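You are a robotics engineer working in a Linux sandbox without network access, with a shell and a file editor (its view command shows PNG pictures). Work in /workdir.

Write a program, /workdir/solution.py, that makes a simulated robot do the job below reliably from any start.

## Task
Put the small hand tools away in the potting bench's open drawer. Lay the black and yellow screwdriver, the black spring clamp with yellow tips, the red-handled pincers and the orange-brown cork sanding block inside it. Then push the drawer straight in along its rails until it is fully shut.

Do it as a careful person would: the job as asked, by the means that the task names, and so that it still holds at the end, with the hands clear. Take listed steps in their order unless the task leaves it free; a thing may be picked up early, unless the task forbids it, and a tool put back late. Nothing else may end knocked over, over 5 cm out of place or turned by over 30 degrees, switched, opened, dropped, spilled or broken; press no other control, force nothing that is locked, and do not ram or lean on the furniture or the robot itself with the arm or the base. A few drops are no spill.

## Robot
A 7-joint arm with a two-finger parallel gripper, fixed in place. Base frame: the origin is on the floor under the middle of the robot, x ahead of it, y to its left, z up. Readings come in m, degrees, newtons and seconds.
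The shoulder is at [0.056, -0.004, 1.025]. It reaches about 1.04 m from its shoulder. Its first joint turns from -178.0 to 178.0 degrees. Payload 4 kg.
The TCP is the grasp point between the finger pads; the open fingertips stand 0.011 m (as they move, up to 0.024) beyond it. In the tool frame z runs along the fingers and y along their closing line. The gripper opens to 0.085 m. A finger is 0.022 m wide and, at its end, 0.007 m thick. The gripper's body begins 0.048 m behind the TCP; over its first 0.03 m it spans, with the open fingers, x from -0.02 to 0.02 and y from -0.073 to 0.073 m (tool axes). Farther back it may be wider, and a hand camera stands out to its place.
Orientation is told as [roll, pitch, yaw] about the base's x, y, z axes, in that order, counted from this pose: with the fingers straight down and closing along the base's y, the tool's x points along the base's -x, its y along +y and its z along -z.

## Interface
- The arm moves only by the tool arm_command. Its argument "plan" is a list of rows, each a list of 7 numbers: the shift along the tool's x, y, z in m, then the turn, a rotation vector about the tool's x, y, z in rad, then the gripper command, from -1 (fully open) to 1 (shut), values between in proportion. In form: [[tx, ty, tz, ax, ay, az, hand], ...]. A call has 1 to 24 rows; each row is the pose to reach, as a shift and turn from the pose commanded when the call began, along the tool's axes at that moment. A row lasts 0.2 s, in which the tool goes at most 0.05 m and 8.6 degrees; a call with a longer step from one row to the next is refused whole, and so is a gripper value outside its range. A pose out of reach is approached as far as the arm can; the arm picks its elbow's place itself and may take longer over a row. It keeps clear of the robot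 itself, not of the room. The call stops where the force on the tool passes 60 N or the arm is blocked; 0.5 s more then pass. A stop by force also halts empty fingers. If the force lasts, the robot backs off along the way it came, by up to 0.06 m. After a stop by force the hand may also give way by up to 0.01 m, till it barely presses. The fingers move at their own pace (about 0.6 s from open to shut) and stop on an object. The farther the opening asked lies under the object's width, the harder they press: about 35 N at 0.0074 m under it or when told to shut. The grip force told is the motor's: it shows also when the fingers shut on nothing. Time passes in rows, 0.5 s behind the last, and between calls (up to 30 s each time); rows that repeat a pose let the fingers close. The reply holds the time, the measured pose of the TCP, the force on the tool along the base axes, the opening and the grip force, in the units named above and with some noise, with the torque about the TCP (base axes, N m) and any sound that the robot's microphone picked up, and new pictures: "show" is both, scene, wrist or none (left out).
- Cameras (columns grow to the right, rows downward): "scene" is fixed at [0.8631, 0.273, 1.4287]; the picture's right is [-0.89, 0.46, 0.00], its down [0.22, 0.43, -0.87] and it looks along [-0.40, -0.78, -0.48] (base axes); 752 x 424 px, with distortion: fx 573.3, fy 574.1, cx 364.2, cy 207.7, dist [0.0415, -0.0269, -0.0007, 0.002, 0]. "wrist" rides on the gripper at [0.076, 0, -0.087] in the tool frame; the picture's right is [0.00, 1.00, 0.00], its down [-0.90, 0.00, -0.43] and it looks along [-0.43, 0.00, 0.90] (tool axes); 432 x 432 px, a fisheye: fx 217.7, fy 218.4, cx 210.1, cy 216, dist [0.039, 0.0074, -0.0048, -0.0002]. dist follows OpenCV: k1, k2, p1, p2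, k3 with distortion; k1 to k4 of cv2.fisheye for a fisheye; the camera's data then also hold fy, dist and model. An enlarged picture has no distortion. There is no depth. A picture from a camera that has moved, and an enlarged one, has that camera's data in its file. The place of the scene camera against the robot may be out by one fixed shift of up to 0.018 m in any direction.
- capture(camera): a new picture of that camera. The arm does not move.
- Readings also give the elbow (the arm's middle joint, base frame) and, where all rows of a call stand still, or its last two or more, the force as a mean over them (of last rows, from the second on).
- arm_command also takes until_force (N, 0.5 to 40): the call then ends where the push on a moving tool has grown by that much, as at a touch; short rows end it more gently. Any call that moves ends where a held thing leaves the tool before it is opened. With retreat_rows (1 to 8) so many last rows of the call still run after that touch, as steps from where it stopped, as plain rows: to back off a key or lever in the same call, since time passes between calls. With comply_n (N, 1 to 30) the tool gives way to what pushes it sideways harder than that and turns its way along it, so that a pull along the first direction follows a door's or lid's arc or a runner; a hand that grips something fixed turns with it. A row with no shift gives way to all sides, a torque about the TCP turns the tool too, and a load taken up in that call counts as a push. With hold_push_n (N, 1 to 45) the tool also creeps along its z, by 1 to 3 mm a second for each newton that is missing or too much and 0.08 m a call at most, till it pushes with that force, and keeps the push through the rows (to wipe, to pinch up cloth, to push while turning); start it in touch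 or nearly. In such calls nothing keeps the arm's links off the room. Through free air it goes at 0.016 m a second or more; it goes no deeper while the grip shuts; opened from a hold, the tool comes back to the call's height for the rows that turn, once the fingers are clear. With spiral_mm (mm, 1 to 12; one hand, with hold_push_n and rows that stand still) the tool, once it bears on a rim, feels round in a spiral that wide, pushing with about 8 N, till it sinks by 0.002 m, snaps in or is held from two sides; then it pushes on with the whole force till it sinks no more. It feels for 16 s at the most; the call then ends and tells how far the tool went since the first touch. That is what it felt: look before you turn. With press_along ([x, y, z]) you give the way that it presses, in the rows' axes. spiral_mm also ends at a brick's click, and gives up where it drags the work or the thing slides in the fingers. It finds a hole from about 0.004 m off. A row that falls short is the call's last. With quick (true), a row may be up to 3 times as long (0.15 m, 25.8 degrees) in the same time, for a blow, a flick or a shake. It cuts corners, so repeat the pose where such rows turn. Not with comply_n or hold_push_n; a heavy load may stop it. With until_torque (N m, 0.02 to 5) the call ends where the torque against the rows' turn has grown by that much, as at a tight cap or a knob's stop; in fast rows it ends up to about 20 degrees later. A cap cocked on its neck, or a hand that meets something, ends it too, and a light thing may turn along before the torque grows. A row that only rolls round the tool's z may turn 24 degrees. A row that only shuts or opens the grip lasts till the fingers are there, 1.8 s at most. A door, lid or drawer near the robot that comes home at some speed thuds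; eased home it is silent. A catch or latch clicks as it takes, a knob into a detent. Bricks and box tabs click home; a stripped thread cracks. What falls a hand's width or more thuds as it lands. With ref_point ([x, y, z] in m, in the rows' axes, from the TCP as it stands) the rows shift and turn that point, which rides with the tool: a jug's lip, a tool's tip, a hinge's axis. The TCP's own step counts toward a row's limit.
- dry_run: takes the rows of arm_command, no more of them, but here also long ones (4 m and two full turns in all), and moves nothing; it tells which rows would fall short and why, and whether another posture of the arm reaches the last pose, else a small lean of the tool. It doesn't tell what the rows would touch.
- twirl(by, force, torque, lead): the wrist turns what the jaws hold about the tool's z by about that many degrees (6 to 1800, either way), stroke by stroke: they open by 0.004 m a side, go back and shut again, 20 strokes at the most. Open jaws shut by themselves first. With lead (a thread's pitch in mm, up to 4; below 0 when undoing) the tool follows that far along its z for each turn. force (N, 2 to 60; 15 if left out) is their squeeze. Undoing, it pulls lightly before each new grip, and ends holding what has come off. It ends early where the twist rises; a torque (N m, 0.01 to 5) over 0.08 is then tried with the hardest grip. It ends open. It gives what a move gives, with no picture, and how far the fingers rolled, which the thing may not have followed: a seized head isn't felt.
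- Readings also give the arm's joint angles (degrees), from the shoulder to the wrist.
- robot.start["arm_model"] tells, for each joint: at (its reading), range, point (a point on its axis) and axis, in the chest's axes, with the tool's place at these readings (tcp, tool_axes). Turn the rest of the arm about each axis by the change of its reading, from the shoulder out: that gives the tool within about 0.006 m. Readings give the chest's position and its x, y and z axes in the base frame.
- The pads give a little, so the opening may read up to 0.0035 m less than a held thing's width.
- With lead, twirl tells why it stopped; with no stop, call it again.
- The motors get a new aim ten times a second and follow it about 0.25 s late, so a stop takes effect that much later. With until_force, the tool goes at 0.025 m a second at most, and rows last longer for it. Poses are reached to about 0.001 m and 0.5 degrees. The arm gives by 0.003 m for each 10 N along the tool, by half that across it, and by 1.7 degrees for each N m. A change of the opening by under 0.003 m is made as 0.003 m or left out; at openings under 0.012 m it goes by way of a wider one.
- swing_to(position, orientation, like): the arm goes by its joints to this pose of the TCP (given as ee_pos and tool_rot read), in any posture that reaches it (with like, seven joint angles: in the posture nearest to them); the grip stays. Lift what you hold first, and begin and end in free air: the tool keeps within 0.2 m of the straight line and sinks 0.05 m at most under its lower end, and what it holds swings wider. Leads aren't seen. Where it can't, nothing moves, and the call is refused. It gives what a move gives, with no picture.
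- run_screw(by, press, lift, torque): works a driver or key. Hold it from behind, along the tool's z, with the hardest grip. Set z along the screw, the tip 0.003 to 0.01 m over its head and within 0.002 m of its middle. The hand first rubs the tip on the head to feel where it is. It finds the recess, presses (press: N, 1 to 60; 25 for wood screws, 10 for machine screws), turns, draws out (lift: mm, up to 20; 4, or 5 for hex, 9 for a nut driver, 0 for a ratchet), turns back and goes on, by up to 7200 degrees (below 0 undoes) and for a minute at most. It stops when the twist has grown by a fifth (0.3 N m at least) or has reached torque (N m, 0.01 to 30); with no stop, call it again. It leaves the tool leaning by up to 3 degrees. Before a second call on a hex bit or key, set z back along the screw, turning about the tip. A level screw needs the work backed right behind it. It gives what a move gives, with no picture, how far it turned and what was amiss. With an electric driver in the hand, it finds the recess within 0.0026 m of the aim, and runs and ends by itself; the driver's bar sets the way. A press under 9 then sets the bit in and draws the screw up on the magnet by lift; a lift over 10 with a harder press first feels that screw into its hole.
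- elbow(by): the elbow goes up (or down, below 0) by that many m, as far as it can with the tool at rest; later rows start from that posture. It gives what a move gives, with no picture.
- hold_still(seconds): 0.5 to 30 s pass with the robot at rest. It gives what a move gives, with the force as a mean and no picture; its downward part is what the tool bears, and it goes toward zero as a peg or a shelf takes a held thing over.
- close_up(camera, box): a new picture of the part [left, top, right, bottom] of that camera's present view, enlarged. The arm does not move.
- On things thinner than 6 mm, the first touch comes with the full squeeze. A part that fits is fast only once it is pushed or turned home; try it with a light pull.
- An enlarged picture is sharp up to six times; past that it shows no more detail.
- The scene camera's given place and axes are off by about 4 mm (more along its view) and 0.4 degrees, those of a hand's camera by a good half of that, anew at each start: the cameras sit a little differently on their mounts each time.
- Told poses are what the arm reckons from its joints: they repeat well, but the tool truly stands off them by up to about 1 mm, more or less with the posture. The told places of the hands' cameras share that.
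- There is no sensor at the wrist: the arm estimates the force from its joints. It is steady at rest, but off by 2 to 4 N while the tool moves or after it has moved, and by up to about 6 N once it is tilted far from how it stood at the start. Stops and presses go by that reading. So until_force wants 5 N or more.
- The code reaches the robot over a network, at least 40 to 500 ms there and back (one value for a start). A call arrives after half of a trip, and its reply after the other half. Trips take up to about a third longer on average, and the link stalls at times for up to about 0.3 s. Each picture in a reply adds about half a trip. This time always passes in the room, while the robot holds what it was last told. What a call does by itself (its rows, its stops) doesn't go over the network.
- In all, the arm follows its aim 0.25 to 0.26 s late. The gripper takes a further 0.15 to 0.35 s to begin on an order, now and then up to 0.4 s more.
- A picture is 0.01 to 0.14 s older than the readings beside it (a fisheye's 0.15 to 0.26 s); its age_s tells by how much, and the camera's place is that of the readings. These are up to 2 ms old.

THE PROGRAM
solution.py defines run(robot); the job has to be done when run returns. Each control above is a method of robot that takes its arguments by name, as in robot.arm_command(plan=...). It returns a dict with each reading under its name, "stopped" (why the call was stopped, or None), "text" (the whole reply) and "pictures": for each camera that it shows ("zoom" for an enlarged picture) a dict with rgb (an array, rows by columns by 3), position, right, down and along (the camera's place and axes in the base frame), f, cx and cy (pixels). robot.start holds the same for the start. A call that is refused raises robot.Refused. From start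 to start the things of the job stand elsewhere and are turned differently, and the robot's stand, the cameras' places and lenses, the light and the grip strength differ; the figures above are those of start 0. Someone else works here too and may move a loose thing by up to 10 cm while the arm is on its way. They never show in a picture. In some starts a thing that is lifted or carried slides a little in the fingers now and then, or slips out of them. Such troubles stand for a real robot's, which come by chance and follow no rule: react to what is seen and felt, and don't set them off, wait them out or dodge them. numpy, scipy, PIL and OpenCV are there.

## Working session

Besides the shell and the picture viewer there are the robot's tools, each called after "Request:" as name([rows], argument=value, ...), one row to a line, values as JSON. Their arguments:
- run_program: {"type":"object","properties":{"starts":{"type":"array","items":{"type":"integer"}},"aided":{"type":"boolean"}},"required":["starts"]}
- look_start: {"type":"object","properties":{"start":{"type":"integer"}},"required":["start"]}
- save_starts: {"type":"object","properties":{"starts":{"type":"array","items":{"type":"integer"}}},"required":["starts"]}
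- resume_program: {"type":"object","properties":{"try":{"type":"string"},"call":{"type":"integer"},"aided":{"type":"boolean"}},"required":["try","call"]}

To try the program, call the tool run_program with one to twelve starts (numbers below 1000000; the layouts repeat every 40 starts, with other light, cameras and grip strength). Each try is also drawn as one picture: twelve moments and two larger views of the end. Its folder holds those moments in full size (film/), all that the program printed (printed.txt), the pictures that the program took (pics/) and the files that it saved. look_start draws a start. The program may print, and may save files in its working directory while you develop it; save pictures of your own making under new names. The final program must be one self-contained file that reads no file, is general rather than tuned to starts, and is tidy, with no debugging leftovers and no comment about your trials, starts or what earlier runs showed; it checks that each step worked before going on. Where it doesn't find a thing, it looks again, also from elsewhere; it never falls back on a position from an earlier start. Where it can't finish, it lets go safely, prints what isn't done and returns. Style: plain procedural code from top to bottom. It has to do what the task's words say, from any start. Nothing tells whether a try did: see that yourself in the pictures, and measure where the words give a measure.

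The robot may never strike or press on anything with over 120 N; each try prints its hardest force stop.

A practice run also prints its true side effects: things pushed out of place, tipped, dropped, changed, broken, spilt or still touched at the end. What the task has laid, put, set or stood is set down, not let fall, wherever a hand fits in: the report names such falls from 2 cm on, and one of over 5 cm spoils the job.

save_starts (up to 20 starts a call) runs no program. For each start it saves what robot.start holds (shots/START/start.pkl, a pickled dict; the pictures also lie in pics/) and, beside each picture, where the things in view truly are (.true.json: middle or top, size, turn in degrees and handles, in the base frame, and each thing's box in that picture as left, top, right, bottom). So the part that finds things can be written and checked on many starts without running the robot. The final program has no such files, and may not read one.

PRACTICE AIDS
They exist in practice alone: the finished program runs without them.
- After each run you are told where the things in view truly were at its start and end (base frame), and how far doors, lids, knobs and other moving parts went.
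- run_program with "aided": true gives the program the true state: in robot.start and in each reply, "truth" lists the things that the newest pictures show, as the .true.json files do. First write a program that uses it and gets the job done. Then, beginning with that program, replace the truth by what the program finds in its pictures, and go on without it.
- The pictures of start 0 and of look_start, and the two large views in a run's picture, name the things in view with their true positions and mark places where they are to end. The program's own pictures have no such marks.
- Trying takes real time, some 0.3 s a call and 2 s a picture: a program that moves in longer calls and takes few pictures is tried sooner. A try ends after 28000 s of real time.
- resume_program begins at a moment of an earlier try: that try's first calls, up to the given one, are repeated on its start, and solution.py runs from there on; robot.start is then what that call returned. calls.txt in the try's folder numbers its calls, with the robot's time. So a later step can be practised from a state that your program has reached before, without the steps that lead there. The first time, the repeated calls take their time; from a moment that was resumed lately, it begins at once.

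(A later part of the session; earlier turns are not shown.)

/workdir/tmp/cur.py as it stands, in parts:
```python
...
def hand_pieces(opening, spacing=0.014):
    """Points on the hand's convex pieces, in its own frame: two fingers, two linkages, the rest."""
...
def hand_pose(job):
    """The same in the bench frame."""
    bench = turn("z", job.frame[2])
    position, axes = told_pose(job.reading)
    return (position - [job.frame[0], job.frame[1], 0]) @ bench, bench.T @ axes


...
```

View /workdir/tmp/o.png

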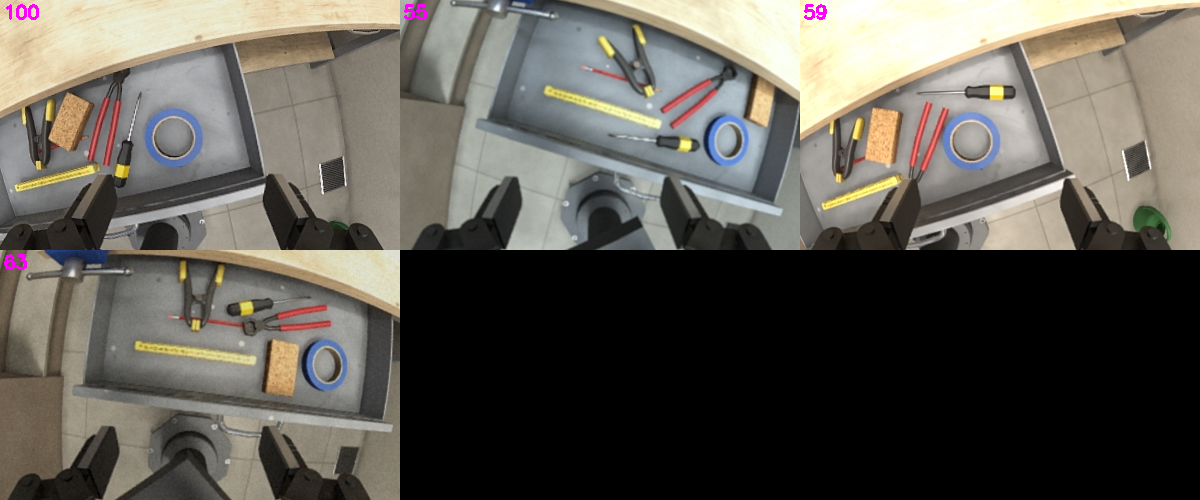

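Request:
run_program(starts=[28,29,30,31,32,33], aided=false)

```text
start 28: the program ran to its end; ended at 359 s after 98 calls; force stops 0; side effects: none; picture: runs/028_start28/film.png
truly, at the start (base frame, m): cross-head screwdriver middle [0.414, 0.6, 0.893], turned 163.0 degrees; left potting bench drawer inside top [0.342, 0.524, 0.727], turned -45.0 degrees; spring clamp middle [0.61, 0.543, 0.892], turned 179.0 degrees; pincers middle [0.731, 0.203, 0.887], turned 148.0 degrees; sanding block middle [0.318, 0.7, 0.895], turned 45.0 degrees; left potting bench drawer middle [0.273, 0.455, 0.759], slid to 0.3 (shut 0.0, open 0.385); masking tape middle [0.385, 0.327, 0.739], turned -45.0 degrees
truly, at the end (base frame, m): left potting bench drawer middle [0.485, 0.667, 0.759], slid to 0.0 (shut 0.0, open 0.385); vice screw bar middle [0.098, 0.691, 0.926], turned to 0.0 degrees (shut 0.0, open 200.0); vice jaw middle [0.15, 0.744, 0.95], slid to 0.0 (shut 0.0, open 0.08)
truly, parts that move: left potting bench drawer slides from 0 (shut) to 385 (open) mm: 300 at the start, -0 to 300 on the way, 0 at the end; vice screw bar turns from 0 (shut) to 200 (open) degrees: 0 at the start, 0 to 0 on the way, 0 at the end; vice jaw slides from 0 (shut) to 80 (open) mm: 0 at the start, 0 to 0 on the way, 0 at the end; pincers handle turns from 0 (shut) to 35 (open) degrees: 0 at the start, 0 to 0 on the way, 0 at the end; right potting bench drawer slides from 0 (shut) to 385 (open) mm: 0 at the start, 0 to 0 on the way, 0 at the end
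The four tools are in the drawer and it is shut.

start 29: the program ran to its end; ended at 392 s after 117 calls; force stops 0; side effects: none; picture: runs/028_start29/film.png
truly, at the start (base frame, m): cross-head screwdriver middle [0.788, 0.014, 0.893], turned -127.0 degrees; left potting bench drawer inside top [0.712, 0.079, 0.727], turned -90.0 degrees; spring clamp middle [0.838, -0.141, 0.892], turned 10.0 degrees; pincers middle [0.766, -0.323, 0.887], turned 107.0 degrees; sanding block middle [0.878, 0.207, 0.895], turned 105.0 degrees; left potting bench drawer middle [0.615, 0.079, 0.759], slid to 0.3 (shut 0.0, open 0.385)
truly, at the end (base frame, m): left potting bench drawer middle [0.915, 0.079, 0.759], slid to 0.0 (shut 0.0, open 0.385); vice screw bar middle [0.658, 0.37, 0.926], turned to 0.0 degrees (shut 0.0, open 200.0); vice jaw middle [0.733, 0.37, 0.95], slid to 0.0 (shut 0.0, open 0.08)
truly, parts that move: left potting bench drawer slides from 0 (shut) to 385 (open) mm: 300 at the start, -0 to 300 on the way, 0 at the end; vice screw bar turns from 0 (shut) to 200 (open) degrees: 0 at the start, 0 to 0 on the way, 0 at the end; vice jaw slides from 0 (shut) to 80 (open) mm: 0 at the start, 0 to 0 on the way, 0 at the end; pincers handle turns from 0 (shut) to 35 (open) degrees: 0 at the start, 0 to 0 on the way, 0 at the end; right potting bench drawer slides from 0 (shut) to 385 (open) mm: 0 at the start, 0 to 0 on the way, 0 at the end
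The four tools are in the drawer and it is shut.

start 30: the program ran to its end; ended at 329 s after 94 calls; force stops 0; side effects: none; picture: runs/028_start30/film.png
truly, at the start (base frame, m): cross-head screwdriver middle [0.824, 0.288, 0.893], turned 98.0 degrees; left potting bench drawer inside top [0.612, 0.129, 0.727], turned -90.0 degrees; spring clamp middle [0.737, 0.039, 0.892], turned -146.0 degrees; pincers middle [0.679, -0.22, 0.887], turned 66.0 degrees; sanding block middle [0.714, 0.229, 0.895], turned -78.0 degrees; left potting bench drawer middle [0.515, 0.129, 0.759], slid to 0.3 (shut 0.0, open 0.385); vice screw bar middle [0.558, 0.42, 0.926], turned to 0.0 degrees (shut 0.0, open 200.0); vice jaw middle [0.633, 0.42, 0.95], slid to 0.0 (shut 0.0, open 0.08); folding rule middle [0.484, 0.249, 0.744], turned -90.0 degrees
truly, at the end (base frame, m): left potting bench drawer middle [0.815, 0.129, 0.759], slid to 0.0 (shut 0.0, open 0.385); vice screw bar middle [0.558, 0.42, 0.926], turned to 0.0 degrees (shut 0.0, open 200.0); vice jaw middle [0.633, 0.42, 0.95], slid to 0.0 (shut 0.0, open 0.08)
truly, parts that move: left potting bench drawer slides from 0 (shut) to 385 (open) mm: 300 at the start, -0 to 300 on the way, 0 at the end; vice screw bar turns from 0 (shut) to 200 (open) degrees: 0 at the start, 0 to 0 on the way, 0 at the end; vice jaw slides from 0 (shut) to 80 (open) mm: 0 at the start, 0 to 0 on the way, 0 at the end; pincers handle turns from 0 (shut) to 35 (open) degrees: 0 at the start, 0 to 0 on the way, 0 at the end; right potting bench drawer slides from 0 (shut) to 385 (open) mm: 0 at the start, 0 to 0 on the way, 0 at the end
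The four tools are in the drawer and it is shut.

start 31: the program ran to its end; ended at 366 s after 100 calls; force stops 0; side effects: none; picture: runs/028_start31/film.png
truly, at the start (base frame, m): cross-head screwdriver middle [0.597, 0.64, 0.893], turned 27.0 degrees; left potting bench drawer inside top [0.483, 0.524, 0.727], turned -45.0 degrees; spring clamp middle [0.636, 0.568, 0.892], turned 45.0 degrees; pincers middle [0.671, 0.412, 0.887], turned 174.0 degrees; sanding block middle [0.49, 0.726, 0.895], turned -30.0 degrees; left potting bench drawer middle [0.414, 0.455, 0.759], slid to 0.3 (shut 0.0, open 0.385)
truly, at the end (base frame, m): left potting bench drawer middle [0.627, 0.667, 0.759], slid to -0.0 (shut 0.0, open 0.385); vice screw bar middle [0.239, 0.691, 0.926], turned to 0.0 degrees (shut 0.0, open 200.0); vice jaw middle [0.292, 0.744, 0.95], slid to 0.0 (shut 0.0, open 0.08)
truly, parts that move: left potting bench drawer slides from 0 (shut) to 385 (open) mm: 300 at the start, -0 to 300 on the way, -0 at the end; pincers handle turns from 0 (shut) to 35 (open) degrees: 0 at the start, 0 to 0 on the way, -0 at the end; vice screw bar turns from 0 (shut) to 200 (open) degrees: 0 at the start, 0 to 0 on the way, 0 at the end; vice jaw slides from 0 (shut) to 80 (open) mm: 0 at the start, 0 to 0 on the way, 0 at the end
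The four tools are in the drawer and it is shut.

start 32: the program ran to its end; ended at 373 s after 99 calls; force stops 0; side effects: none; picture: runs/028_start32/film.png
truly, at the start (base frame, m): cross-head screwdriver middle [0.688, 0.002, 0.893], turned -108.0 degrees; left potting bench drawer inside top [0.612, -0.071, 0.727], turned -90.0 degrees; spring clamp middle [0.771, -0.244, 0.892], turned -77.0 degrees; pincers middle [0.665, -0.318, 0.887], turned 82.0 degrees; sanding block middle [0.817, 0.05, 0.895], turned -149.0 degrees; left potting bench drawer middle [0.515, -0.071, 0.759], slid to 0.3 (shut 0.0, open 0.385); vice screw bar middle [0.558, 0.22, 0.926], turned to 0.0 degrees (shut 0.0, open 200.0); vice jaw middle [0.633, 0.22, 0.95], slid to 0.0 (shut 0.0, open 0.08); folding rule middle [0.484, 0.049, 0.744], turned -90.0 degrees; pencil middle [0.554, 0.029, 0.731], turned -90.0 degrees
truly, at the end (base frame, m): left potting bench drawer middle [0.815, -0.071, 0.759], slid to -0.0 (shut 0.0, open 0.385); vice screw bar middle [0.558, 0.22, 0.926], turned to 0.0 degrees (shut 0.0, open 200.0); vice jaw middle [0.633, 0.22, 0.95], slid to 0.0 (shut 0.0, open 0.08)
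truly, parts that move: left potting bench drawer slides from 0 (shut) to 385 (open) mm: 300 at the start, -0 to 300 on the way, -0 at the end; vice screw bar turns from 0 (shut) to 200 (open) degrees: 0 at the start, 0 to 0 on the way, 0 at the end; vice jaw slides from 0 (shut) to 80 (open) mm: 0 at the start, 0 to 0 on the way, 0 at the end; pincers handle turns from 0 (shut) to 35 (open) degrees: 0 at the start, 0 to 0 on the way, -0 at the end
The spring clamp slipped out of the fingers.
The four tools are in the drawer and it is shut.

start 33: the program ran to its end; ended at 334 s after 92 calls; force stops 0; side effects: none; picture: runs/028_start33/film.png
truly, at the start (base frame, m): cross-head screwdriver middle [0.566, -0.637, 0.893], turned -132.0 degrees; left potting bench drawer inside top [0.312, -0.554, 0.727], turned -135.0 degrees; spring clamp middle [0.358, -0.761, 0.892], turned 122.0 degrees; pincers middle [0.187, -0.802, 0.887], turned -56.0 degrees; sanding block middle [0.481, -0.578, 0.895], turned -53.0 degrees; left potting bench drawer middle [0.243, -0.485, 0.759], slid to 0.3 (shut 0.0, open 0.385); vice screw bar middle [0.479, -0.31, 0.926], turned to 0.0 degrees (shut 0.0, open 200.0); vice jaw middle [0.532, -0.362, 0.95], slid to 0.0 (shut 0.0, open 0.08)
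truly, at the end (base frame, m): left potting bench drawer middle [0.455, -0.697, 0.759], slid to 0.0 (shut 0.0, open 0.385); vice screw bar middle [0.479, -0.31, 0.926], turned to 0.0 degrees (shut 0.0, open 200.0); vice jaw middle [0.532, -0.362, 0.95], slid to 0.0 (shut 0.0, open 0.08)
truly, parts that move: left potting bench drawer slides from 0 (shut) to 385 (open) mm: 300 at the start, -0 to 300 on the way, 0 at the end; vice screw bar turns from 0 (shut) to 200 (open) degrees: 0 at the start, 0 to 0 on the way, 0 at the end; vice jaw slides from 0 (shut) to 80 (open) mm: 0 at the start, 0 to 0 on the way, 0 at the end; pincers handle turns from 0 (shut) to 35 (open) degrees: -0 at the start, -0 to -0 on the way, 0 at the end; right potting bench drawer slides from 0 (shut) to 385 (open) mm: 0 at the start, 0 to 0 on the way, 0 at the end
The four tools are in the drawer and it is shut.
```

Request:
run_program(starts=[34,35,36,37,38,39], aided=false)

```text
start 34: the program ran to its end; ended at 331 s after 102 calls; force stops 0; side effects: none; picture: runs/029_start34/film.png
truly, at the start (base frame, m): cross-head screwdriver middle [0.56, -0.592, 0.893], turned 53.0 degrees; left potting bench drawer inside top [0.312, -0.554, 0.727], turned -135.0 degrees; spring clamp middle [0.268, -0.709, 0.892], turned 142.0 degrees; pincers middle [0.144, -0.837, 0.887], turned 166.0 degrees; sanding block middle [0.43, -0.721, 0.895], turned -75.0 degrees; left potting bench drawer middle [0.243, -0.485, 0.759], slid to 0.3 (shut 0.0, open 0.385)
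truly, at the end (base frame, m): left potting bench drawer middle [0.456, -0.697, 0.759], slid to 0.0 (shut 0.0, open 0.385); vice screw bar middle [0.479, -0.309, 0.926], turned to 0.0 degrees (shut 0.0, open 200.0); vice jaw middle [0.532, -0.362, 0.95], slid to 0.0 (shut 0.0, open 0.08)
truly, parts that move: left potting bench drawer slides from 0 (shut) to 385 (open) mm: 300 at the start, -0 to 300 on the way, 0 at the end; vice screw bar turns from 0 (shut) to 200 (open) degrees: 0 at the start, 0 to 0 on the way, 0 at the end; vice jaw slides from 0 (shut) to 80 (open) mm: 0 at the start, 0 to 0 on the way, 0 at the end; pincers handle turns from 0 (shut) to 35 (open) degrees: 0 at the start, 0 to 0.1 on the way, 0 at the end; right potting bench drawer slides from 0 (shut) to 385 (open) mm: 0 at the start, 0 to 0 on the way, 0 at the end
The four tools are in the drawer and it is shut.

start 35: the program ran to its end; ended at 493 s after 155 calls; force stops 0; side effects: masking tape was pushed out of place; picture: runs/029_start35/film.png
truly, at the start (base frame, m): cross-head screwdriver middle [0.8, 0.1, 0.893], turned 0.0 degrees; left potting bench drawer inside top [0.662, 0.079, 0.727], turned -90.0 degrees; spring clamp middle [0.833, 0.027, 0.892], turned 170.0 degrees; pincers middle [0.701, -0.315, 0.887], turned 83.0 degrees; sanding block middle [0.737, 0.232, 0.895], turned -153.0 degrees; left potting bench drawer middle [0.565, 0.079, 0.759], slid to 0.3 (shut 0.0, open 0.385)
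truly, at the end (base frame, m): left potting bench drawer middle [0.865, 0.079, 0.759], slid to 0.0 (shut 0.0, open 0.385); vice screw bar middle [0.608, 0.37, 0.926], turned to 0.0 degrees (shut 0.0, open 200.0); vice jaw middle [0.683, 0.37, 0.95], slid to 0.0 (shut 0.0, open 0.08)
truly, parts that move: left potting bench drawer slides from 0 (shut) to 385 (open) mm: 300 at the start, -0 to 300 on the way, 0 at the end; vice screw bar turns from 0 (shut) to 200 (open) degrees: 0 at the start, 0 to 0 on the way, 0 at the end; vice jaw slides from 0 (shut) to 80 (open) mm: 0 at the start, 0 to 0 on the way, 0 at the end; pincers handle turns from 0 (shut) to 35 (open) degrees: 0 at the start, 0 to 0 on the way, 0 at the end; right potting bench drawer slides from 0 (shut) to 385 (open) mm: 0 at the start, 0 to 0 on the way, 0 at the end
The screwdriver slipped out of the fingers.
The four tools are in the drawer and it is shut.

start 36: the program ran to its end; ended at 361 s after 101 calls; force stops 0; side effects: none; picture: runs/029_start36/film.png
truly, at the start (base frame, m): cross-head screwdriver middle [0.632, -0.407, 0.893], turned 157.0 degrees; left potting bench drawer inside top [0.524, -0.341, 0.727], turned -135.0 degrees; spring clamp middle [0.532, -0.539, 0.892], turned 22.0 degrees; pincers middle [0.355, -0.577, 0.887], turned -125.0 degrees; sanding block middle [0.712, -0.312, 0.895], turned 154.0 degrees; left potting bench drawer middle [0.455, -0.273, 0.759], slid to 0.3 (shut 0.0, open 0.385); pincers handle middle [0.346, -0.564, 0.887], turned to 0.0 degrees (shut 0.0, open 35.0); masking tape middle [0.328, -0.385, 0.739], turned -135.0 degrees
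truly, at the end (base frame, m): left potting bench drawer middle [0.668, -0.485, 0.759], slid to 0.0 (shut 0.0, open 0.385); vice screw bar middle [0.691, -0.097, 0.926], turned to 0.0 degrees (shut 0.0, open 200.0); vice jaw middle [0.744, -0.15, 0.95], slid to 0.0 (shut 0.0, open 0.08)
truly, parts that move: left potting bench drawer slides from 0 (shut) to 385 (open) mm: 300 at the start, -0 to 300 on the way, 0 at the end; pincers handle turns from 0 (shut) to 35 (open) degrees: 0 at the start, 0 to 0 on the way, 0 at the end; vice screw bar turns from 0 (shut) to 200 (open) degrees: 0 at the start, 0 to 0 on the way, 0 at the end; vice jaw slides from 0 (shut) to 80 (open) mm: 0 at the start, 0 to 0 on the way, 0 at the end; right potting bench drawer slides from 0 (shut) to 385 (open) mm: 0 at the start, 0 to 0 on the way, 0 at the end
The sanding block slipped out of the fingers.
The four tools are in the drawer and it is shut.

start 37: the program ran to its end; ended at 376 s after 99 calls; force stops 0; side effects: none; picture: runs/029_start37/film.png
truly, at the start (base frame, m): cross-head screwdriver middle [0.859, 0.012, 0.893], turned -52.0 degrees; left potting bench drawer inside top [0.662, 0.079, 0.727], turned -90.0 degrees; spring clamp middle [0.736, -0.029, 0.892], turned -85.0 degrees; pincers middle [0.833, -0.169, 0.887], turned 7.0 degrees; sanding block middle [0.85, 0.181, 0.895], turned -158.0 degrees; left potting bench drawer middle [0.565, 0.079, 0.759], slid to 0.3 (shut 0.0, open 0.385)
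truly, at the end (base frame, m): left potting bench drawer middle [0.865, 0.079, 0.759], slid to 0.0 (shut 0.0, open 0.385); vice screw bar middle [0.608, 0.37, 0.926], turned to 0.0 degrees (shut 0.0, open 200.0); vice jaw middle [0.683, 0.37, 0.95], slid to 0.0 (shut 0.0, open 0.08)
truly, parts that move: left potting bench drawer slides from 0 (shut) to 385 (open) mm: 300 at the start, -0 to 300 on the way, 0 at the end; vice screw bar turns from 0 (shut) to 200 (open) degrees: 0 at the start, 0 to 0 on the way, 0 at the end; vice jaw slides from 0 (shut) to 80 (open) mm: 0 at the start, 0 to 0 on the way, 0 at the end; pincers handle turns from 0 (shut) to 35 (open) degrees: 0 at the start, 0 to 0 on the way, 0 at the end; right potting bench drawer slides from 0 (shut) to 385 (open) mm: 0 at the start, 0 to 0 on the way, 0 at the end
Not done: the drawer is not fully shut.

start 38: the program ran to its end; ended at 399 s after 108 calls; force stops 0; side effects: none; picture: runs/029_start38/film.png
truly, at the start (base frame, m): cross-head screwdriver middle [0.666, 0.492, 0.893], turned 124.0 degrees; left potting bench drawer inside top [0.624, 0.17, 0.727], turned -45.0 degrees; spring clamp middle [0.726, 0.235, 0.892], turned 38.0 degrees; pincers middle [0.875, 0.12, 0.887], turned -108.0 degrees; sanding block middle [0.621, 0.348, 0.895], turned -43.0 degrees; left potting bench drawer middle [0.556, 0.102, 0.759], slid to 0.3 (shut 0.0, open 0.385); vice screw bar middle [0.38, 0.338, 0.926], turned to 0.0 degrees (shut 0.0, open 200.0); folding rule middle [0.449, 0.165, 0.744], turned -45.0 degrees; vice jaw middle [0.433, 0.391, 0.95], slid to 0.0 (shut 0.0, open 0.08)
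truly, at the end (base frame, m): left potting bench drawer middle [0.768, 0.314, 0.759], slid to 0.0 (shut 0.0, open 0.385); vice screw bar middle [0.38, 0.338, 0.926], turned to 0.0 degrees (shut 0.0, open 200.0); vice jaw middle [0.433, 0.391, 0.95], slid to 0.0 (shut 0.0, open 0.08)
truly, parts that move: left potting bench drawer slides from 0 (shut) to 385 (open) mm: 300 at the start, -0 to 300 on the way, 0 at the end; vice screw bar turns from 0 (shut) to 200 (open) degrees: 0 at the start, 0 to 0 on the way, 0 at the end; vice jaw slides from 0 (shut) to 80 (open) mm: 0 at the start, 0 to 0 on the way, 0 at the end; pincers handle turns from 0 (shut) to 35 (open) degrees: 0 at the start, 0 to 0 on the way, 0 at the end; right potting bench drawer slides from 0 (shut) to 385 (open) mm: 0 at the start, 0 to 0 on the way, 0 at the end
The four tools are in the drawer and it is shut.

start 39: the program ran to its end; ended at 305 s after 89 calls; force stops 0; side effects: none; picture: runs/029_start39/film.png
truly, at the start (base frame, m): cross-head screwdriver middle [0.801, 0.07, 0.893], turned -167.0 degrees; left potting bench drawer inside top [0.612, 0.029, 0.727], turned -90.0 degrees; spring clamp middle [0.704, -0.088, 0.892], turned -1.0 degrees; pincers middle [0.656, -0.319, 0.887], turned 80.0 degrees; sanding block middle [0.796, 0.17, 0.895], turned -177.0 degrees; left potting bench drawer middle [0.515, 0.029, 0.759], slid to 0.3 (shut 0.0, open 0.385); vice screw bar middle [0.558, 0.32, 0.926], turned to 0.0 degrees (shut 0.0, open 200.0); vice jaw middle [0.633, 0.32, 0.95], slid to 0.0 (shut 0.0, open 0.08); folding rule middle [0.484, 0.149, 0.744], turned -90.0 degrees
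truly, at the end (base frame, m): left potting bench drawer middle [0.815, 0.029, 0.759], slid to 0.0 (shut 0.0, open 0.385); vice screw bar middle [0.558, 0.32, 0.926], turned to 0.0 degrees (shut 0.0, open 200.0); vice jaw middle [0.633, 0.32, 0.95], slid to 0.0 (shut 0.0, open 0.08)
truly, parts that move: left potting bench drawer slides from 0 (shut) to 385 (open) mm: 300 at the start, -0 to 300 on the way, 0 at the end; vice screw bar turns from 0 (shut) to 200 (open) degrees: 0 at the start, 0 to 0 on the way, 0 at the end; vice jaw slides from 0 (shut) to 80 (open) mm: 0 at the start, 0 to 0 on the way, 0 at the end; pincers handle turns from 0 (shut) to 35 (open) degrees: 0 at the start, 0 to 0 on the way, 0 at the end; right potting bench drawer slides from 0 (shut) to 385 (open) mm: 0 at the start, 0 to 0 on the way, 0 at the end
The four tools are in the drawer and it is shut.
```

```bash
cd /workdir && tail -12 runs/029_start37/calls.txt | cut -c1-400; echo; tail -8 runs/029_start39/calls.txt | cut -c1-400; echo; cut -c1-170 runs/029_start35/calls.txt | sed -n 1,100p
```

```text
88 329.2 s arm_command
89 330.9 s arm_command
90 331.1 s capture
91 334.0 s arm_command
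92 334.3 s capture
93 346.4 s arm_command
94 354.7 s arm_command
95 360.4 s arm_command
96 366.6 s arm_command
97 371.2 s arm_command
98 373.0 s arm_command
99 375.9 s arm_command

82 267.1 s capture
83 277.7 s arm_command
84 285.1 s arm_command
85 290.4 s arm_command
86 296.5 s arm_command
87 300.8 s arm_command
88 302.2 s arm_command
89 304.5 s arm_command

1 13.5 s swing_to
2 13.6 s capture
3 15.6 s arm_command
4 15.7 s capture
5 18.3 s arm_command
6 18.4 s capture
7 20.6 s arm_command
8 20.7 s capture
9 23.7 s arm_command
10 23.7 s capture
11 56.3 s arm_command
12 56.4 s capture
13 63.1 s arm_command
14 63.2 s capture
15 68.3 s arm_command
16 70.1 s arm_command
17 71.7 s arm_command
18 73.2 s hold_still
19 74.5 s arm_command
20 76.0 s arm_command
21 76.0 s capture
22 96.2 s arm_command
23 96.2 s capture
24 103.3 s arm_command
25 103.3 s capture
26 108.6 s arm_command
27 110.5 s arm_command
28 112.0 s arm_command
29 117.3 s arm_command
30 124.0 s arm_command
31 124.7 s arm_command
32 128.5 s arm_command
33 129.7 s arm_command
34 130.8 s arm_command
35 132.8 s arm_command
36 136.6 s arm_command
37 136.6 s capture
38 139.8 s arm_command
39 139.9 s capture
40 157.9 s arm_command
41 158.0 s capture
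42 163.7 s arm_command
43 163.7 s capture
44 168.0 s arm_command
45 170.4 s arm_command
46 171.9 s arm_command
47 174.6 s arm_command
48 181.3 s arm_command
49 183.8 s arm_command
50 187.9 s arm_command
51 189.5 s arm_command
52 190.7 s arm_command
53 192.8 s arm_command
54 194.8 s arm_command
55 194.9 s capture
56 197.5 s arm_command
57 197.5 s capture
58 207.3 s arm_command
59 207.4 s capture
60 212.7 s arm_command
61 212.8 s capture
62 215.5 s arm_command
63 216.7 s arm_command
64 218.2 s arm_command
65 223.1 s arm_command
66 225.2 s arm_command
67 226.1 s arm_command
68 227.1 s arm_command
69 228.6 s arm_command
70 228.6 s capture
71 240.7 s arm_command
72 242.0 s arm_command
73 242.1 s capture
74 247.4 s arm_command
75 247.5 s capture
76 250.7 s arm_command
77 252.5 s arm_command
78 254.2 s arm_command
79 258.6 s arm_command
80 265.3 s arm_command
81 266.9 s arm_command
82 270.7 s arm_command
83 272.4 s arm_command
84 273.3 s arm_command
85 275.3 s arm_command
86 278.9 s arm_command
87 278.9 s capture
88 282.2 s arm_command
89 282.2 s capture
90 297.7 s arm_command
91 297.8 s capture
92 301.8 s arm_command
93 301.9 s capture
94 304.9 s arm_command
95 306.6 s arm_command
96 309.0 s arm_command
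97 312.4 s arm_command
98 319.1 s arm_command
99 322.9 s arm_command
100 325.7 s arm_command
```

View /workdir/runs/029_start35/film.png

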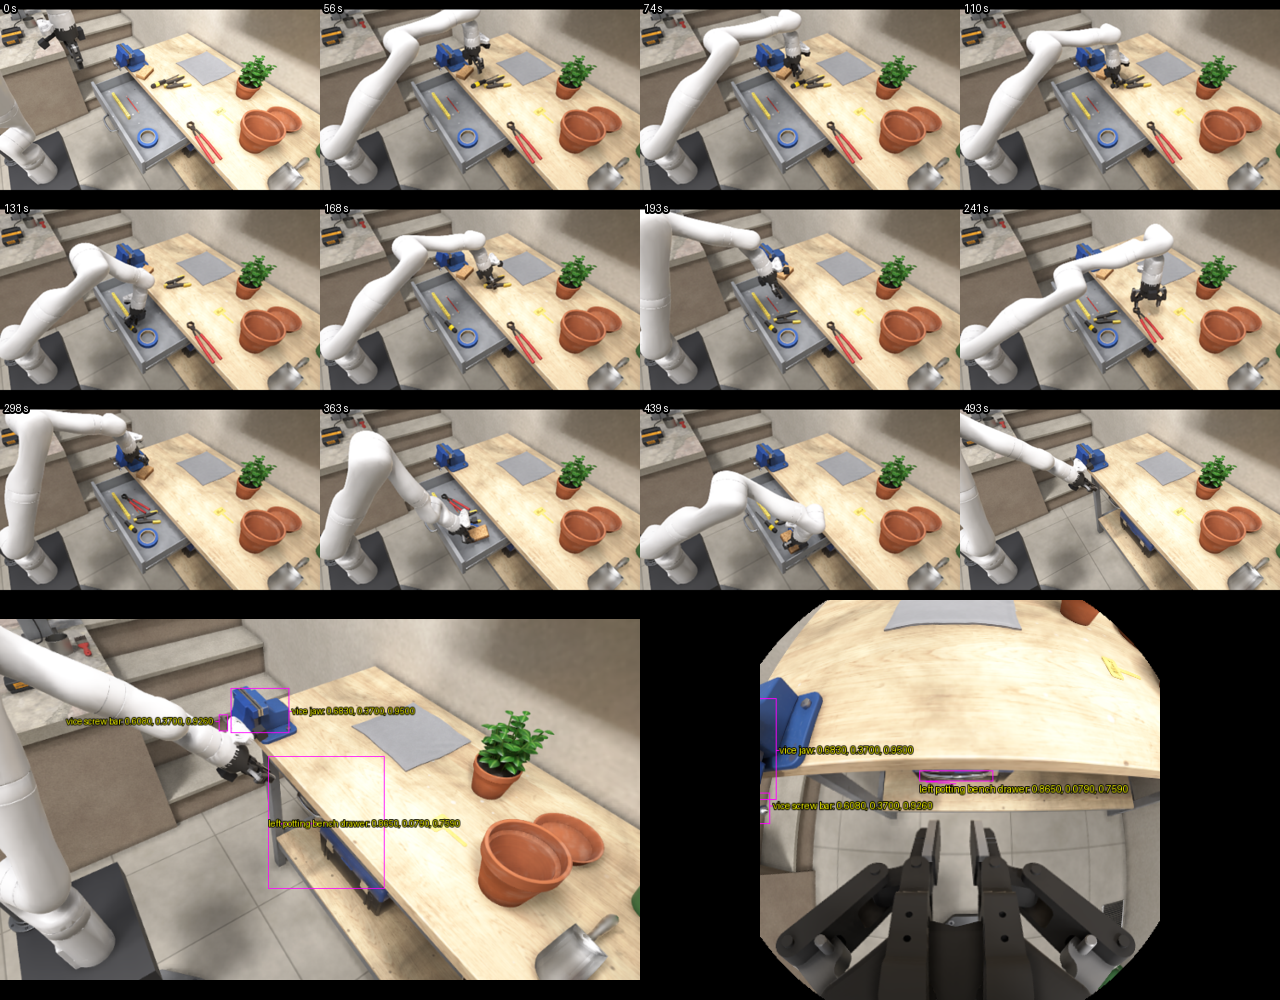

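```bash
cd /workdir && cut -c1-170 runs/029_start35/calls.txt | sed -n 100,160p | tr '\n' ';'; ls runs/029_start35/pics/*.png | tr '\n' ' '; python3 - <<'EOF'
import cv2,glob,numpy as np
f=sorted(glob.glob('runs/029_start35/pics/*wrist.png'))[-12:]
ims=[]
for p in f:
    im=cv2.resize(cv2.imread(p),(340,340));cv2.putText(im,p.split('/')[-1][:3],(3,18),0,0.6,(255,0,255),2);ims.append(im)
cv2.imwrite('tmp/o.png',np.vstack([np.hstack(ims[i:i+4]) for i in range(0,12,4)]))
EOF
cat logov.py; cat lg.sh rec.sh
```

```text
100 325.7 s arm_command;101 327.1 s arm_command;102 330.9 s arm_command;103 332.7 s arm_command;104 335.1 s arm_command;105 341.8 s arm_command;106 345.6 s arm_command;107 347.6 s arm_command;108 348.6 s arm_command;109 352.4 s arm_command;110 354.1 s arm_command;111 356.7 s arm_command;112 363.4 s arm_command;113 367.2 s arm_command;114 368.9 s arm_command;115 369.6 s arm_command;116 373.6 s arm_command;117 375.4 s arm_command;118 378.8 s arm_command;119 381.6 s arm_command;120 383.2 s arm_command;121 384.5 s arm_command;122 385.3 s arm_command;123 387.5 s arm_command;124 387.6 s capture;125 390.2 s arm_command;126 390.2 s capture;127 400.1 s arm_command;128 400.1 s capture;129 403.1 s arm_command;130 403.2 s capture;131 417.2 s arm_command;132 417.2 s capture;133 421.0 s arm_command;134 421.1 s capture;135 424.5 s arm_command;136 426.4 s arm_command;137 427.9 s arm_command;138 431.7 s arm_command;139 438.4 s arm_command;140 439.2 s arm_command;141 442.9 s arm_command;142 444.5 s arm_command;143 445.9 s arm_command;144 447.9 s arm_command;145 451.3 s arm_command;146 451.3 s capture;147 454.0 s arm_command;148 454.0 s capture;149 465.9 s arm_command;150 473.3 s arm_command;151 478.8 s arm_command;152 484.8 s arm_command;153 489.2 s arm_command;154 490.6 s arm_command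;155 492.7 s arm_command;runs/029_start35/pics/000_scene.png runs/029_start35/pics/000_wrist.png runs/029_start35/pics/003_wrist.png runs/029_start35/pics/005_wrist.png runs/029_start35/pics/007_wrist.png runs/029_start35/pics/010_wrist.png runs/029_start35/pics/012_wrist.png runs/029_start35/pics/015_wrist.png runs/029_start35/pics/018_wrist.png runs/029_start35/pics/027_wrist.png runs/029_start35/pics/030_wrist.png runs/029_start35/pics/033_wrist.png runs/029_start35/pics/049_wrist.png runs/029_start35/pics/052_wrist.png runs/029_start35/pics/055_wrist.png runs/029_start35/pics/057_wrist.png runs/029_start35/pics/072_wrist.png runs/029_start35/pics/074_wrist.png runs/029_start35/pics/077_wrist.png runs/029_start35/pics/079_wrist.png runs/029_start35/pics/089_wrist.png runs/029_start35/pics/093_wrist.png runs/029_start35/pics/095_wrist.png runs/029_start35/pics/109_wrist.png runs/029_start35/pics/111_wrist.png runs/029_start35/pics/114_wrist.png runs/029_start35/pics/116_wrist.png runs/029_start35/pics/151_wrist.png runs/029_start35/pics/153_wrist.png runs/029_start35/pics/155_wrist.png runs/029_start35/pics/157_wrist.png runs/029_start35/pics/160_wrist.png runs/029_start35/pics/162_wrist.png runs/029_start35/pics/175_wrist.png runs/029_start35/pics/177_wrist.png 

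# ======== development overlay: logging
import pickle as _pk, sys as _sys
_T={};_L=[];_J=[];_OUT=[]
np.set_printoptions(precision=3,suppress=True,linewidth=200)
def _p(*a): _OUT.append(' '.join(str(x) for x in a))
_N={'screwdriver':('cross-head screwdriver',0),'spring clamp':('spring clamp',-0.0215),'pincers':('pincers',-0.005),'sanding block':('sanding block',0)}
def _true(job,n):
    tn,off=_N[n];x=_T[tn];y=wrap(np.radians(x['yaw'])-job.frame[2])
    c=(np.array(x['centre'])-[*job.frame[:2],0])@turn('z',job.frame[2])
    return np.r_[c[:2]+off*np.array([-np.sin(y),np.cos(y)]),y],c[2],x['tilt']
class _Rob:
    def __init__(s,r):
        s.r=r;s.start=r.start;s.Refused=r.Refused;s.n=0;s.last=r.start;s.note('start',r.start,[])
    def note(s,k,rep,who):
        for t in rep.get('truth',[]): _T[t['name']]=t
        if 'ee_pos' in rep: s.last=rep
        if rep['pictures']: _L.append(dict(n=s.n,who=who,pictures=rep['pictures'],truth=dict(_T),fresh=[t['name'] for t in rep.get('truth',[])],reading={a:s.last[a] for a in ('ee_pos','tool_rot','gripper_width')},frame=getattr(_J[0],'frame',None) if _J else None))
    def __getattr__(s,k):
        def f(**kw):
            rep=getattr(s.r,k)(**kw);s.n+=1;who=[];fr=_sys._getframe(1)
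            while fr and fr.f_code.co_name!='run':
                if fr.f_code.co_name not in('follow','_w','<listcomp>'): who.append(fr.f_code.co_name+(':'+fr.f_locals['name'] if isinstance(fr.f_locals.get('name'),str) else ''))
                fr=fr.f_back
            s.note(k,rep,who)
            if 'ee_pos' in rep and _J:
                j=_J[0];p=(np.array(rep['ee_pos'])-[*j.frame[:2],0])@turn('z',j.frame[2])
                extra=[l for l in rep['text'].split('\n') if l.split(':')[0] not in('clock','ee_pos','tool_rot','ft_force','moment','gripper_width','grasp_force','joint angles','elbow','chest position','chest axes','mean force') and 'joints allow' not in l]
                _p(s.n,rep['clock'],'<'.join(who[:3]),np.round(p*1000,1),'F',rep['ft_force'],'w',rep['gripper_width'],rep['grasp_force'],np.round(rep['joint angles']).astype(int),*(['!!',*extra] if extra else []))
            return rep
        return f
def _trace(n,show):
    f=globals()[n]
    def _w(*a,**k):
        if a and hasattr(a[0],'robot') and not _J: _J.append(a[0])
        r=f(*a,**k);m=show(r,*a)
        if m: _p('   #',n,*m)
        return r
    globals()[n]=_w
_deg=lambda p:np.r_[p[0]*1000,p[1]*1000,np.degrees(p[2])].round(1)
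_trace('set_frame',lambda r,j,f:None)
_trace('choose_berth',lambda r,j,n,*a:[n,r and (_deg(r.pose),'g%.3f slide %.3f cost %.1f grip %.1f w%.0f'%(r.ground,r.slide,r.cost,r.grip.cost,r.grip.part.width*1000),np.array(r.grip.style)*[57.3,57.3,1000,57.3,1000],np.degrees(lean_and_spin(r.axes)[0]).round())])
for _n in ('rake_nearer','drag_nearer'): _trace(_n,lambda r,j,n,k:[n,k.grip.part and np.array(k.grip.style)*[57.3,57.3,1000,57.3,1000],'cost %.1f'%k.cost,'want',_deg(k.after.pose),'got',n in j.sightings and _deg(j.sightings[n].pose)])
_trace('pick_up',lambda r,j,n,g:[n,bool(r)])
_trace('put_back',lambda r,j,n,g:[n])
_trace('lay_down',lambda r,j,n,*a:[n,r])
_trace('shift_over',lambda r,j,n,*a:[n,r])
def _err(j,n,l):
    if _N[n][0] not in _T: return ''
    p,z,t=_true(j,n);d=l.pose-p;k=TOOLS[n].symmetry
    return 'err%s%s'%(_deg(np.r_[(d@turn('z',p[2]))[:2],wrap(d[2]*k)/k]),'' if abs(z-l.ground-TOOLS[n].height/2)<0.004 else ' Z%.3f tilt%d'%(z,t))
def _sh(r,j,*a):
    w=a[2] if len(a)>2 else None
    return [f"[{n[:4]} {_deg(l.pose)} {'T' if l.ground==TOP_Z else 'D'} {getattr(l,'score',0):.2f}/{getattr(l,'shown',0):.2f} {_err(j,n,l)}{' gape%.2f'%l.gape if l.gape else ''}]" for n,l in j.sightings.items() if w in (None,n) and (len(a)<2 or l.ground==a[1])] or ['LOST']
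for _n in ('survey','follow_tools'): _trace(_n,_sh)
_trace('find_missing',lambda r,j,p:p and _sh(r,j))
_trace('examine',lambda r,j,n,p:_sh(r,j,None,FLOOR_Z,n)+[n in j.sightings and ('lift %.3f tilt %.0f'%(j.sightings[n].lift,np.degrees(np.arccos(min(1,j.sightings[n].tilt[2,2])))))])
def _fe(j):
    i=_T.get('left potting bench drawer inside')
    return i and _deg(j.frame-np.array([*i['top'][:2],np.radians(i['yaw'])]))
_trace('refine_frame',lambda r,j,s:[r,'err',_fe(j),'cam',j.camera_offset*1000])
_trace('fit_bench',lambda r,*a:[_deg(r[0]),round(r[1],2)])
_trace('shut_drawer',lambda r,j:[r,pushing_pose(0.3,0.68)[0]])
def _held(job,name):
    job.robot.capture(camera='wrist')
    if _N[name][0] in _T:
        t=_T[_N[name][0]];p,a=told_pose(job.reading);_p('   # held',name,((np.array(t['centre'])-p)@a*1000).round(),'tilt',t['tilt'])
#EXTRA
_run=run
def run(robot):
    try: _run(_Rob(robot))
    finally:
        open('log.txt','w').write('\n'.join(_OUT)+'\n');_pk.dump(_L,open('log.pkl','wb'))
# brief log: comment lines and stops only
grep -E '^   #|!!' $1/log.txt | sed -e 's/stopped in row/row/; s/the force on the tool changed by as much as was asked.*/FORCE/; s/; the commanded pose.*//; s/array//g; s/  */ /g' | cut -c1-${2:-170}
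for r in "$@"; do echo "== $r"; sh lg.sh $r 260 | grep -E 'DROP|examine|False|shift_over |put_back |left the tool|LOST|!!|choose_berth|lay_down .*True' | grep -v -E 'push_on|set_down.*row (1[3-9]|2.): FORCE|lay_down .* False' | sed -E 's/ \[[-0-9 ]*\] !!/ !!/; s/choose_berth/cb/; s/ slide [0-9.]*//; s/\(\[[-0-9., ]*\]\)\)$//; s/\.[0-9]{3},/,/g; s/[(),]//g; s/\. / /g; s/<[^ ]*( [a-z][^ ]*)* \[/ [/; s/spring |sanding |g0.727 //g; s/  */ /g; s/^ # //' | cut -c1-130; done
```

View /workdir/tmp/o.png

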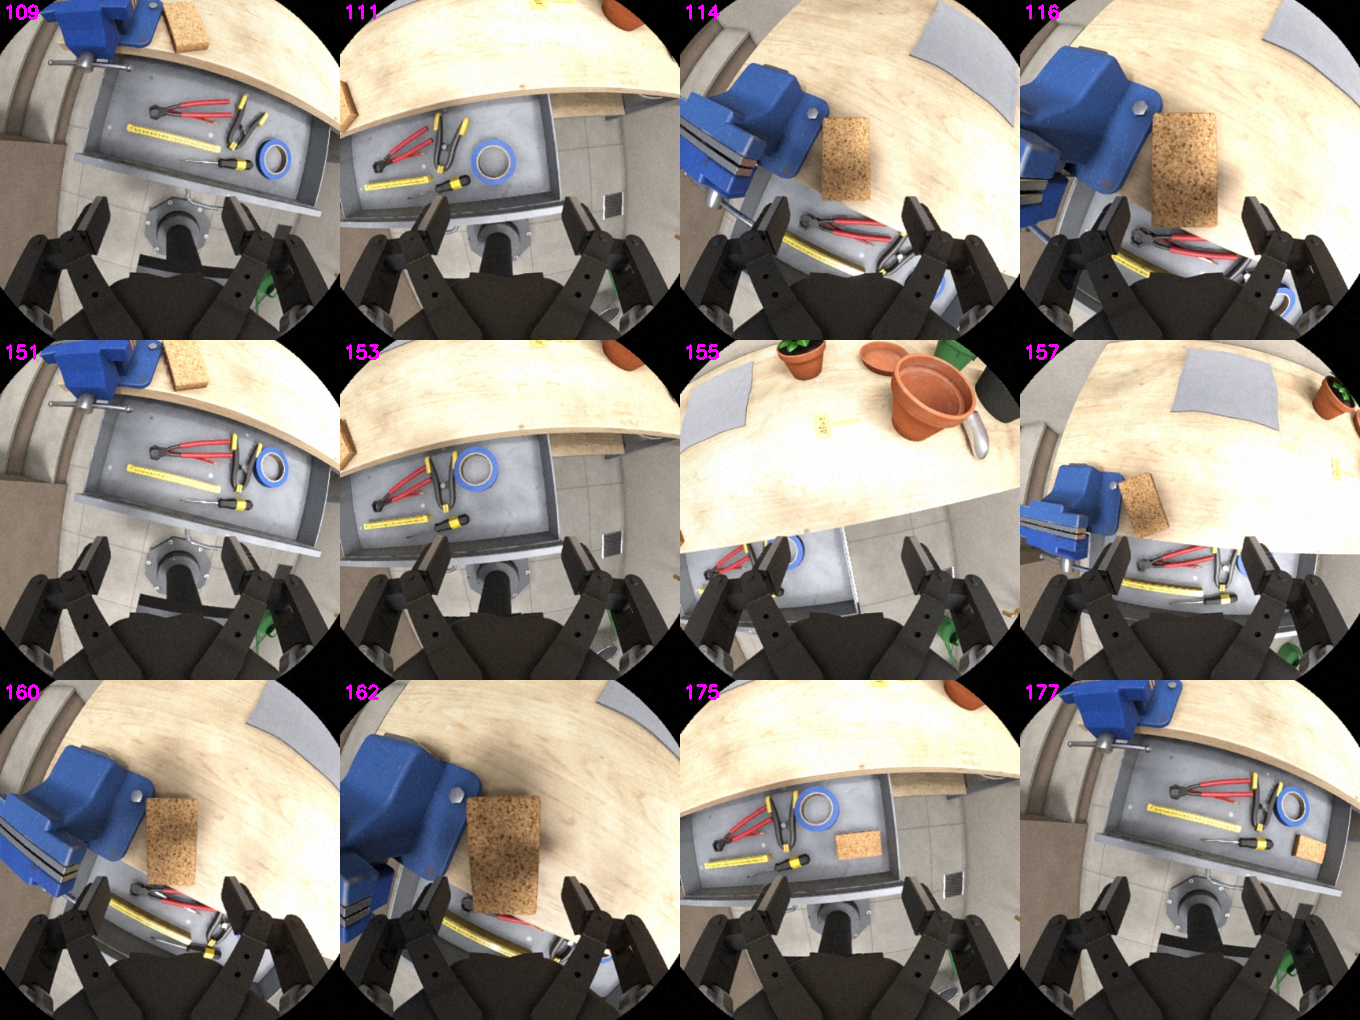

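```bash
cd /workdir && cp solution.py final_v1.py && ls runs/029_start35/film && cat > solution.py <<'EOF'
def run(robot):
    r = robot.start
    print(r["text"][:900])
    for cam in ("scene", "wrist"):
        p = robot.capture(camera=cam)
        for t in p.get("truth", []):
            if t["name"] in ("sanding block", "masking tape", "spring clamp"):
                print(cam, t["name"], t["centre"], t["yaw"], t["tilt"])
EOF
```

```text
00_0s.png
01_56s.png
02_74s.png
03_110s.png
04_131s.png
05_168s.png
06_193s.png
07_241s.png
08_298s.png
09_363s.png
10_439s.png
11_493s.png
```

Request:
resume_program(try="runs/029_start35", call=101, aided=true)

```text
start 35: the program ran to its end; ended at 327 s after 2 calls; force stops 0; side effects: sanding block is still touched; picture: runs/030_start35/film.png
truly, at the start (base frame, m): cross-head screwdriver middle [0.8, 0.1, 0.893], turned 0.0 degrees; left potting bench drawer inside top [0.662, 0.079, 0.727], turned -90.0 degrees; spring clamp middle [0.833, 0.027, 0.892], turned 170.0 degrees; pincers middle [0.701, -0.315, 0.887], turned 83.0 degrees; sanding block middle [0.737, 0.232, 0.895], turned -153.0 degrees; left potting bench drawer middle [0.565, 0.079, 0.759], slid to 0.3 (shut 0.0, open 0.385)
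truly, at the end (base frame, m): cross-head screwdriver middle [0.502, 0.074, 0.74], turned 100.0 degrees; left potting bench drawer inside top [0.662, 0.079, 0.727], turned -90.0 degrees; spring clamp middle [0.608, 0.005, 0.739], turned 160.0 degrees; pincers middle [0.614, 0.171, 0.74], turned 109.0 degrees; sanding block middle [0.674, -0.159, 0.768], turned 160.0 degrees; left potting bench drawer middle [0.565, 0.079, 0.759], slid to 0.2999 (shut 0.0, open 0.385); masking tape middle [0.554, -0.091, 0.739], turned -90.0 degrees; plant label middle [0.9, -0.27, 0.881], turned 0.0 degrees; pincers handle middle [0.631, 0.17, 0.738], turned to -0.0 degrees (shut 0.0, open 35.0); pencil middle [0.603, 0.179, 0.731], turned -90.0 degrees; folding rule middle [0.534, 0.199, 0.744], turned -90.0 degrees; clay plant pot middle [0.878, -0.44, 0.95], turned 0.0 degrees
truly, parts that move: left potting bench drawer slides from 0 (shut) to 385 (open) mm: 300 at the start, 299.9 to 300 on the way, 299.9 at the end; vice screw bar turns from 0 (shut) to 200 (open) degrees: 0 at the start, 0 to 0 on the way, 0 at the end; vice jaw slides from 0 (shut) to 80 (open) mm: 0 at the start, 0 to 0 on the way, 0 at the end; pincers handle turns from 0 (shut) to 35 (open) degrees: 0 at the start, 0 to 0 on the way, -0 at the end; right potting bench drawer slides from 0 (shut) to 385 (open) mm: 0 at the start, 0 to 0 on the way, 0 at the end
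clock: 327.1
ee_pos: [0.638, -0.1511, 0.8014]
tool_rot: [-9.3, 29.5, 155.2]
ft_force: [-1.0, 0.3, -2.8]
moment: [-0.02, -0.31, -0.25]
gripper_width: 0.062
grasp_force: 41.6
joint angles: [-24.1, 42.6, -9.2, 107.2, -24.2, 0.5, 20.7]
elbow: [0.317, -0.121, 1.3351]
joints allow a turn about the tool's z of: [340.0, -350.0]
chest position: [0.0001, -0.0001, 1.0247]
chest axes: [[1.0, 0.0, 0.0], [0.0, 1.0, 0.0], [0.0, 0.0, 1.0]]
scene spring clamp [0.608, 0.005, 0.739] 160.0 2
scene sanding block [0.674, -0.159, 0.768] 160.0 8
scene masking tape [0.554, -0.091, 0.739] -90.0 0
wrist spring clamp [0.608, 0.005, 0.739] 160.0 2
wrist sanding block [0.674, -0.159, 0.768] 160.0 8
wrist masking tape [0.554, -0.091, 0.739] -90.0 0
```

```bash
cd /workdir && ls runs/030_start35/pics | tail -6; python3 - <<'EOF'
import numpy as np, cv2, glob
exec(open('final_v1.py').read())
np.set_printoptions(precision=3,suppress=True)
r=dict(ee_pos=[0.638,-0.1511,0.8014],tool_rot=[-9.3,29.5,155.2])
job=Record(reading=r,frame=np.array([0.662,0.079,-np.pi/2]))
p,a=hand_pose(job);print(p,a)
for k,pc in enumerate(hand_pieces(0.062)[:10]):
    q=pc@a.T+p;print(k,q.min(0),q.max(0), q[q[:,1].argmax()])
f=sorted(glob.glob('runs/030_start35/pics/*.png'))[-2:]
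ims=[cv2.imread(x) for x in f];print([i.shape for i in ims])
a=cv2.imread('runs/029_start35/film/09_363s.png');print(a.shape)
h=432
out=[cv2.resize(i,(int(i.shape[1]*h/i.shape[0]),h)) for i in ims]
top=np.hstack(out)
b=cv2.resize(a[int(a.shape[0]*.35):int(a.shape[0]*.9),int(a.shape[1]*.25):int(a.shape[1]*.65)],None,fx=2,fy=2)
pad=np.zeros((b.shape[0],top.shape[1],3),np.uint8);pad[:,:b.shape[1]]=b
cv2.imwrite('tmp/o.png',np.vstack([top,pad]))
EOF
```

```text
127_scene.json
127_scene.png
128_wrist.json
128_wrist.png
[ 0.23  -0.024  0.801] [[ 0.365  0.929  0.057]
 [ 0.79  -0.342  0.509]
 [ 0.492 -0.141 -0.859]]
0 [ 0.254 -0.059  0.775] [ 0.275 -0.016  0.821] [ 0.264 -0.016  0.787]
1 [ 0.184 -0.033  0.784] [0.206 0.007 0.831] [0.2   0.007 0.796]
2 [ 0.224 -0.103  0.807] [ 0.295 -0.035  0.89 ] [ 0.266 -0.035  0.825]
3 [ 0.155 -0.078  0.819] [ 0.226 -0.003  0.901] [ 0.177 -0.003  0.84 ]
4 [ 0.178 -0.098  0.831] [ 0.273 -0.024  0.89 ] [ 0.209 -0.024  0.858]
5 [ 0.186 -0.138  0.844] [ 0.231 -0.085  0.883] [ 0.198 -0.085  0.862]
6 [ 0.234 -0.027  0.915] [0.275 0.008 0.944] [0.243 0.008 0.92 ]
7 [ 0.192 -0.083  0.932] [ 0.294 -0.017  0.991] [ 0.208 -0.017  0.967]
8 [ 0.186 -0.108  0.868] [ 0.263 -0.042  0.906] [ 0.215 -0.042  0.906]
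9 [ 0.184 -0.118  0.885] [ 0.262 -0.052  0.924] [ 0.213 -0.052  0.923]
[(424, 752, 3), (432, 432, 3)]
(400, 640, 3)
```

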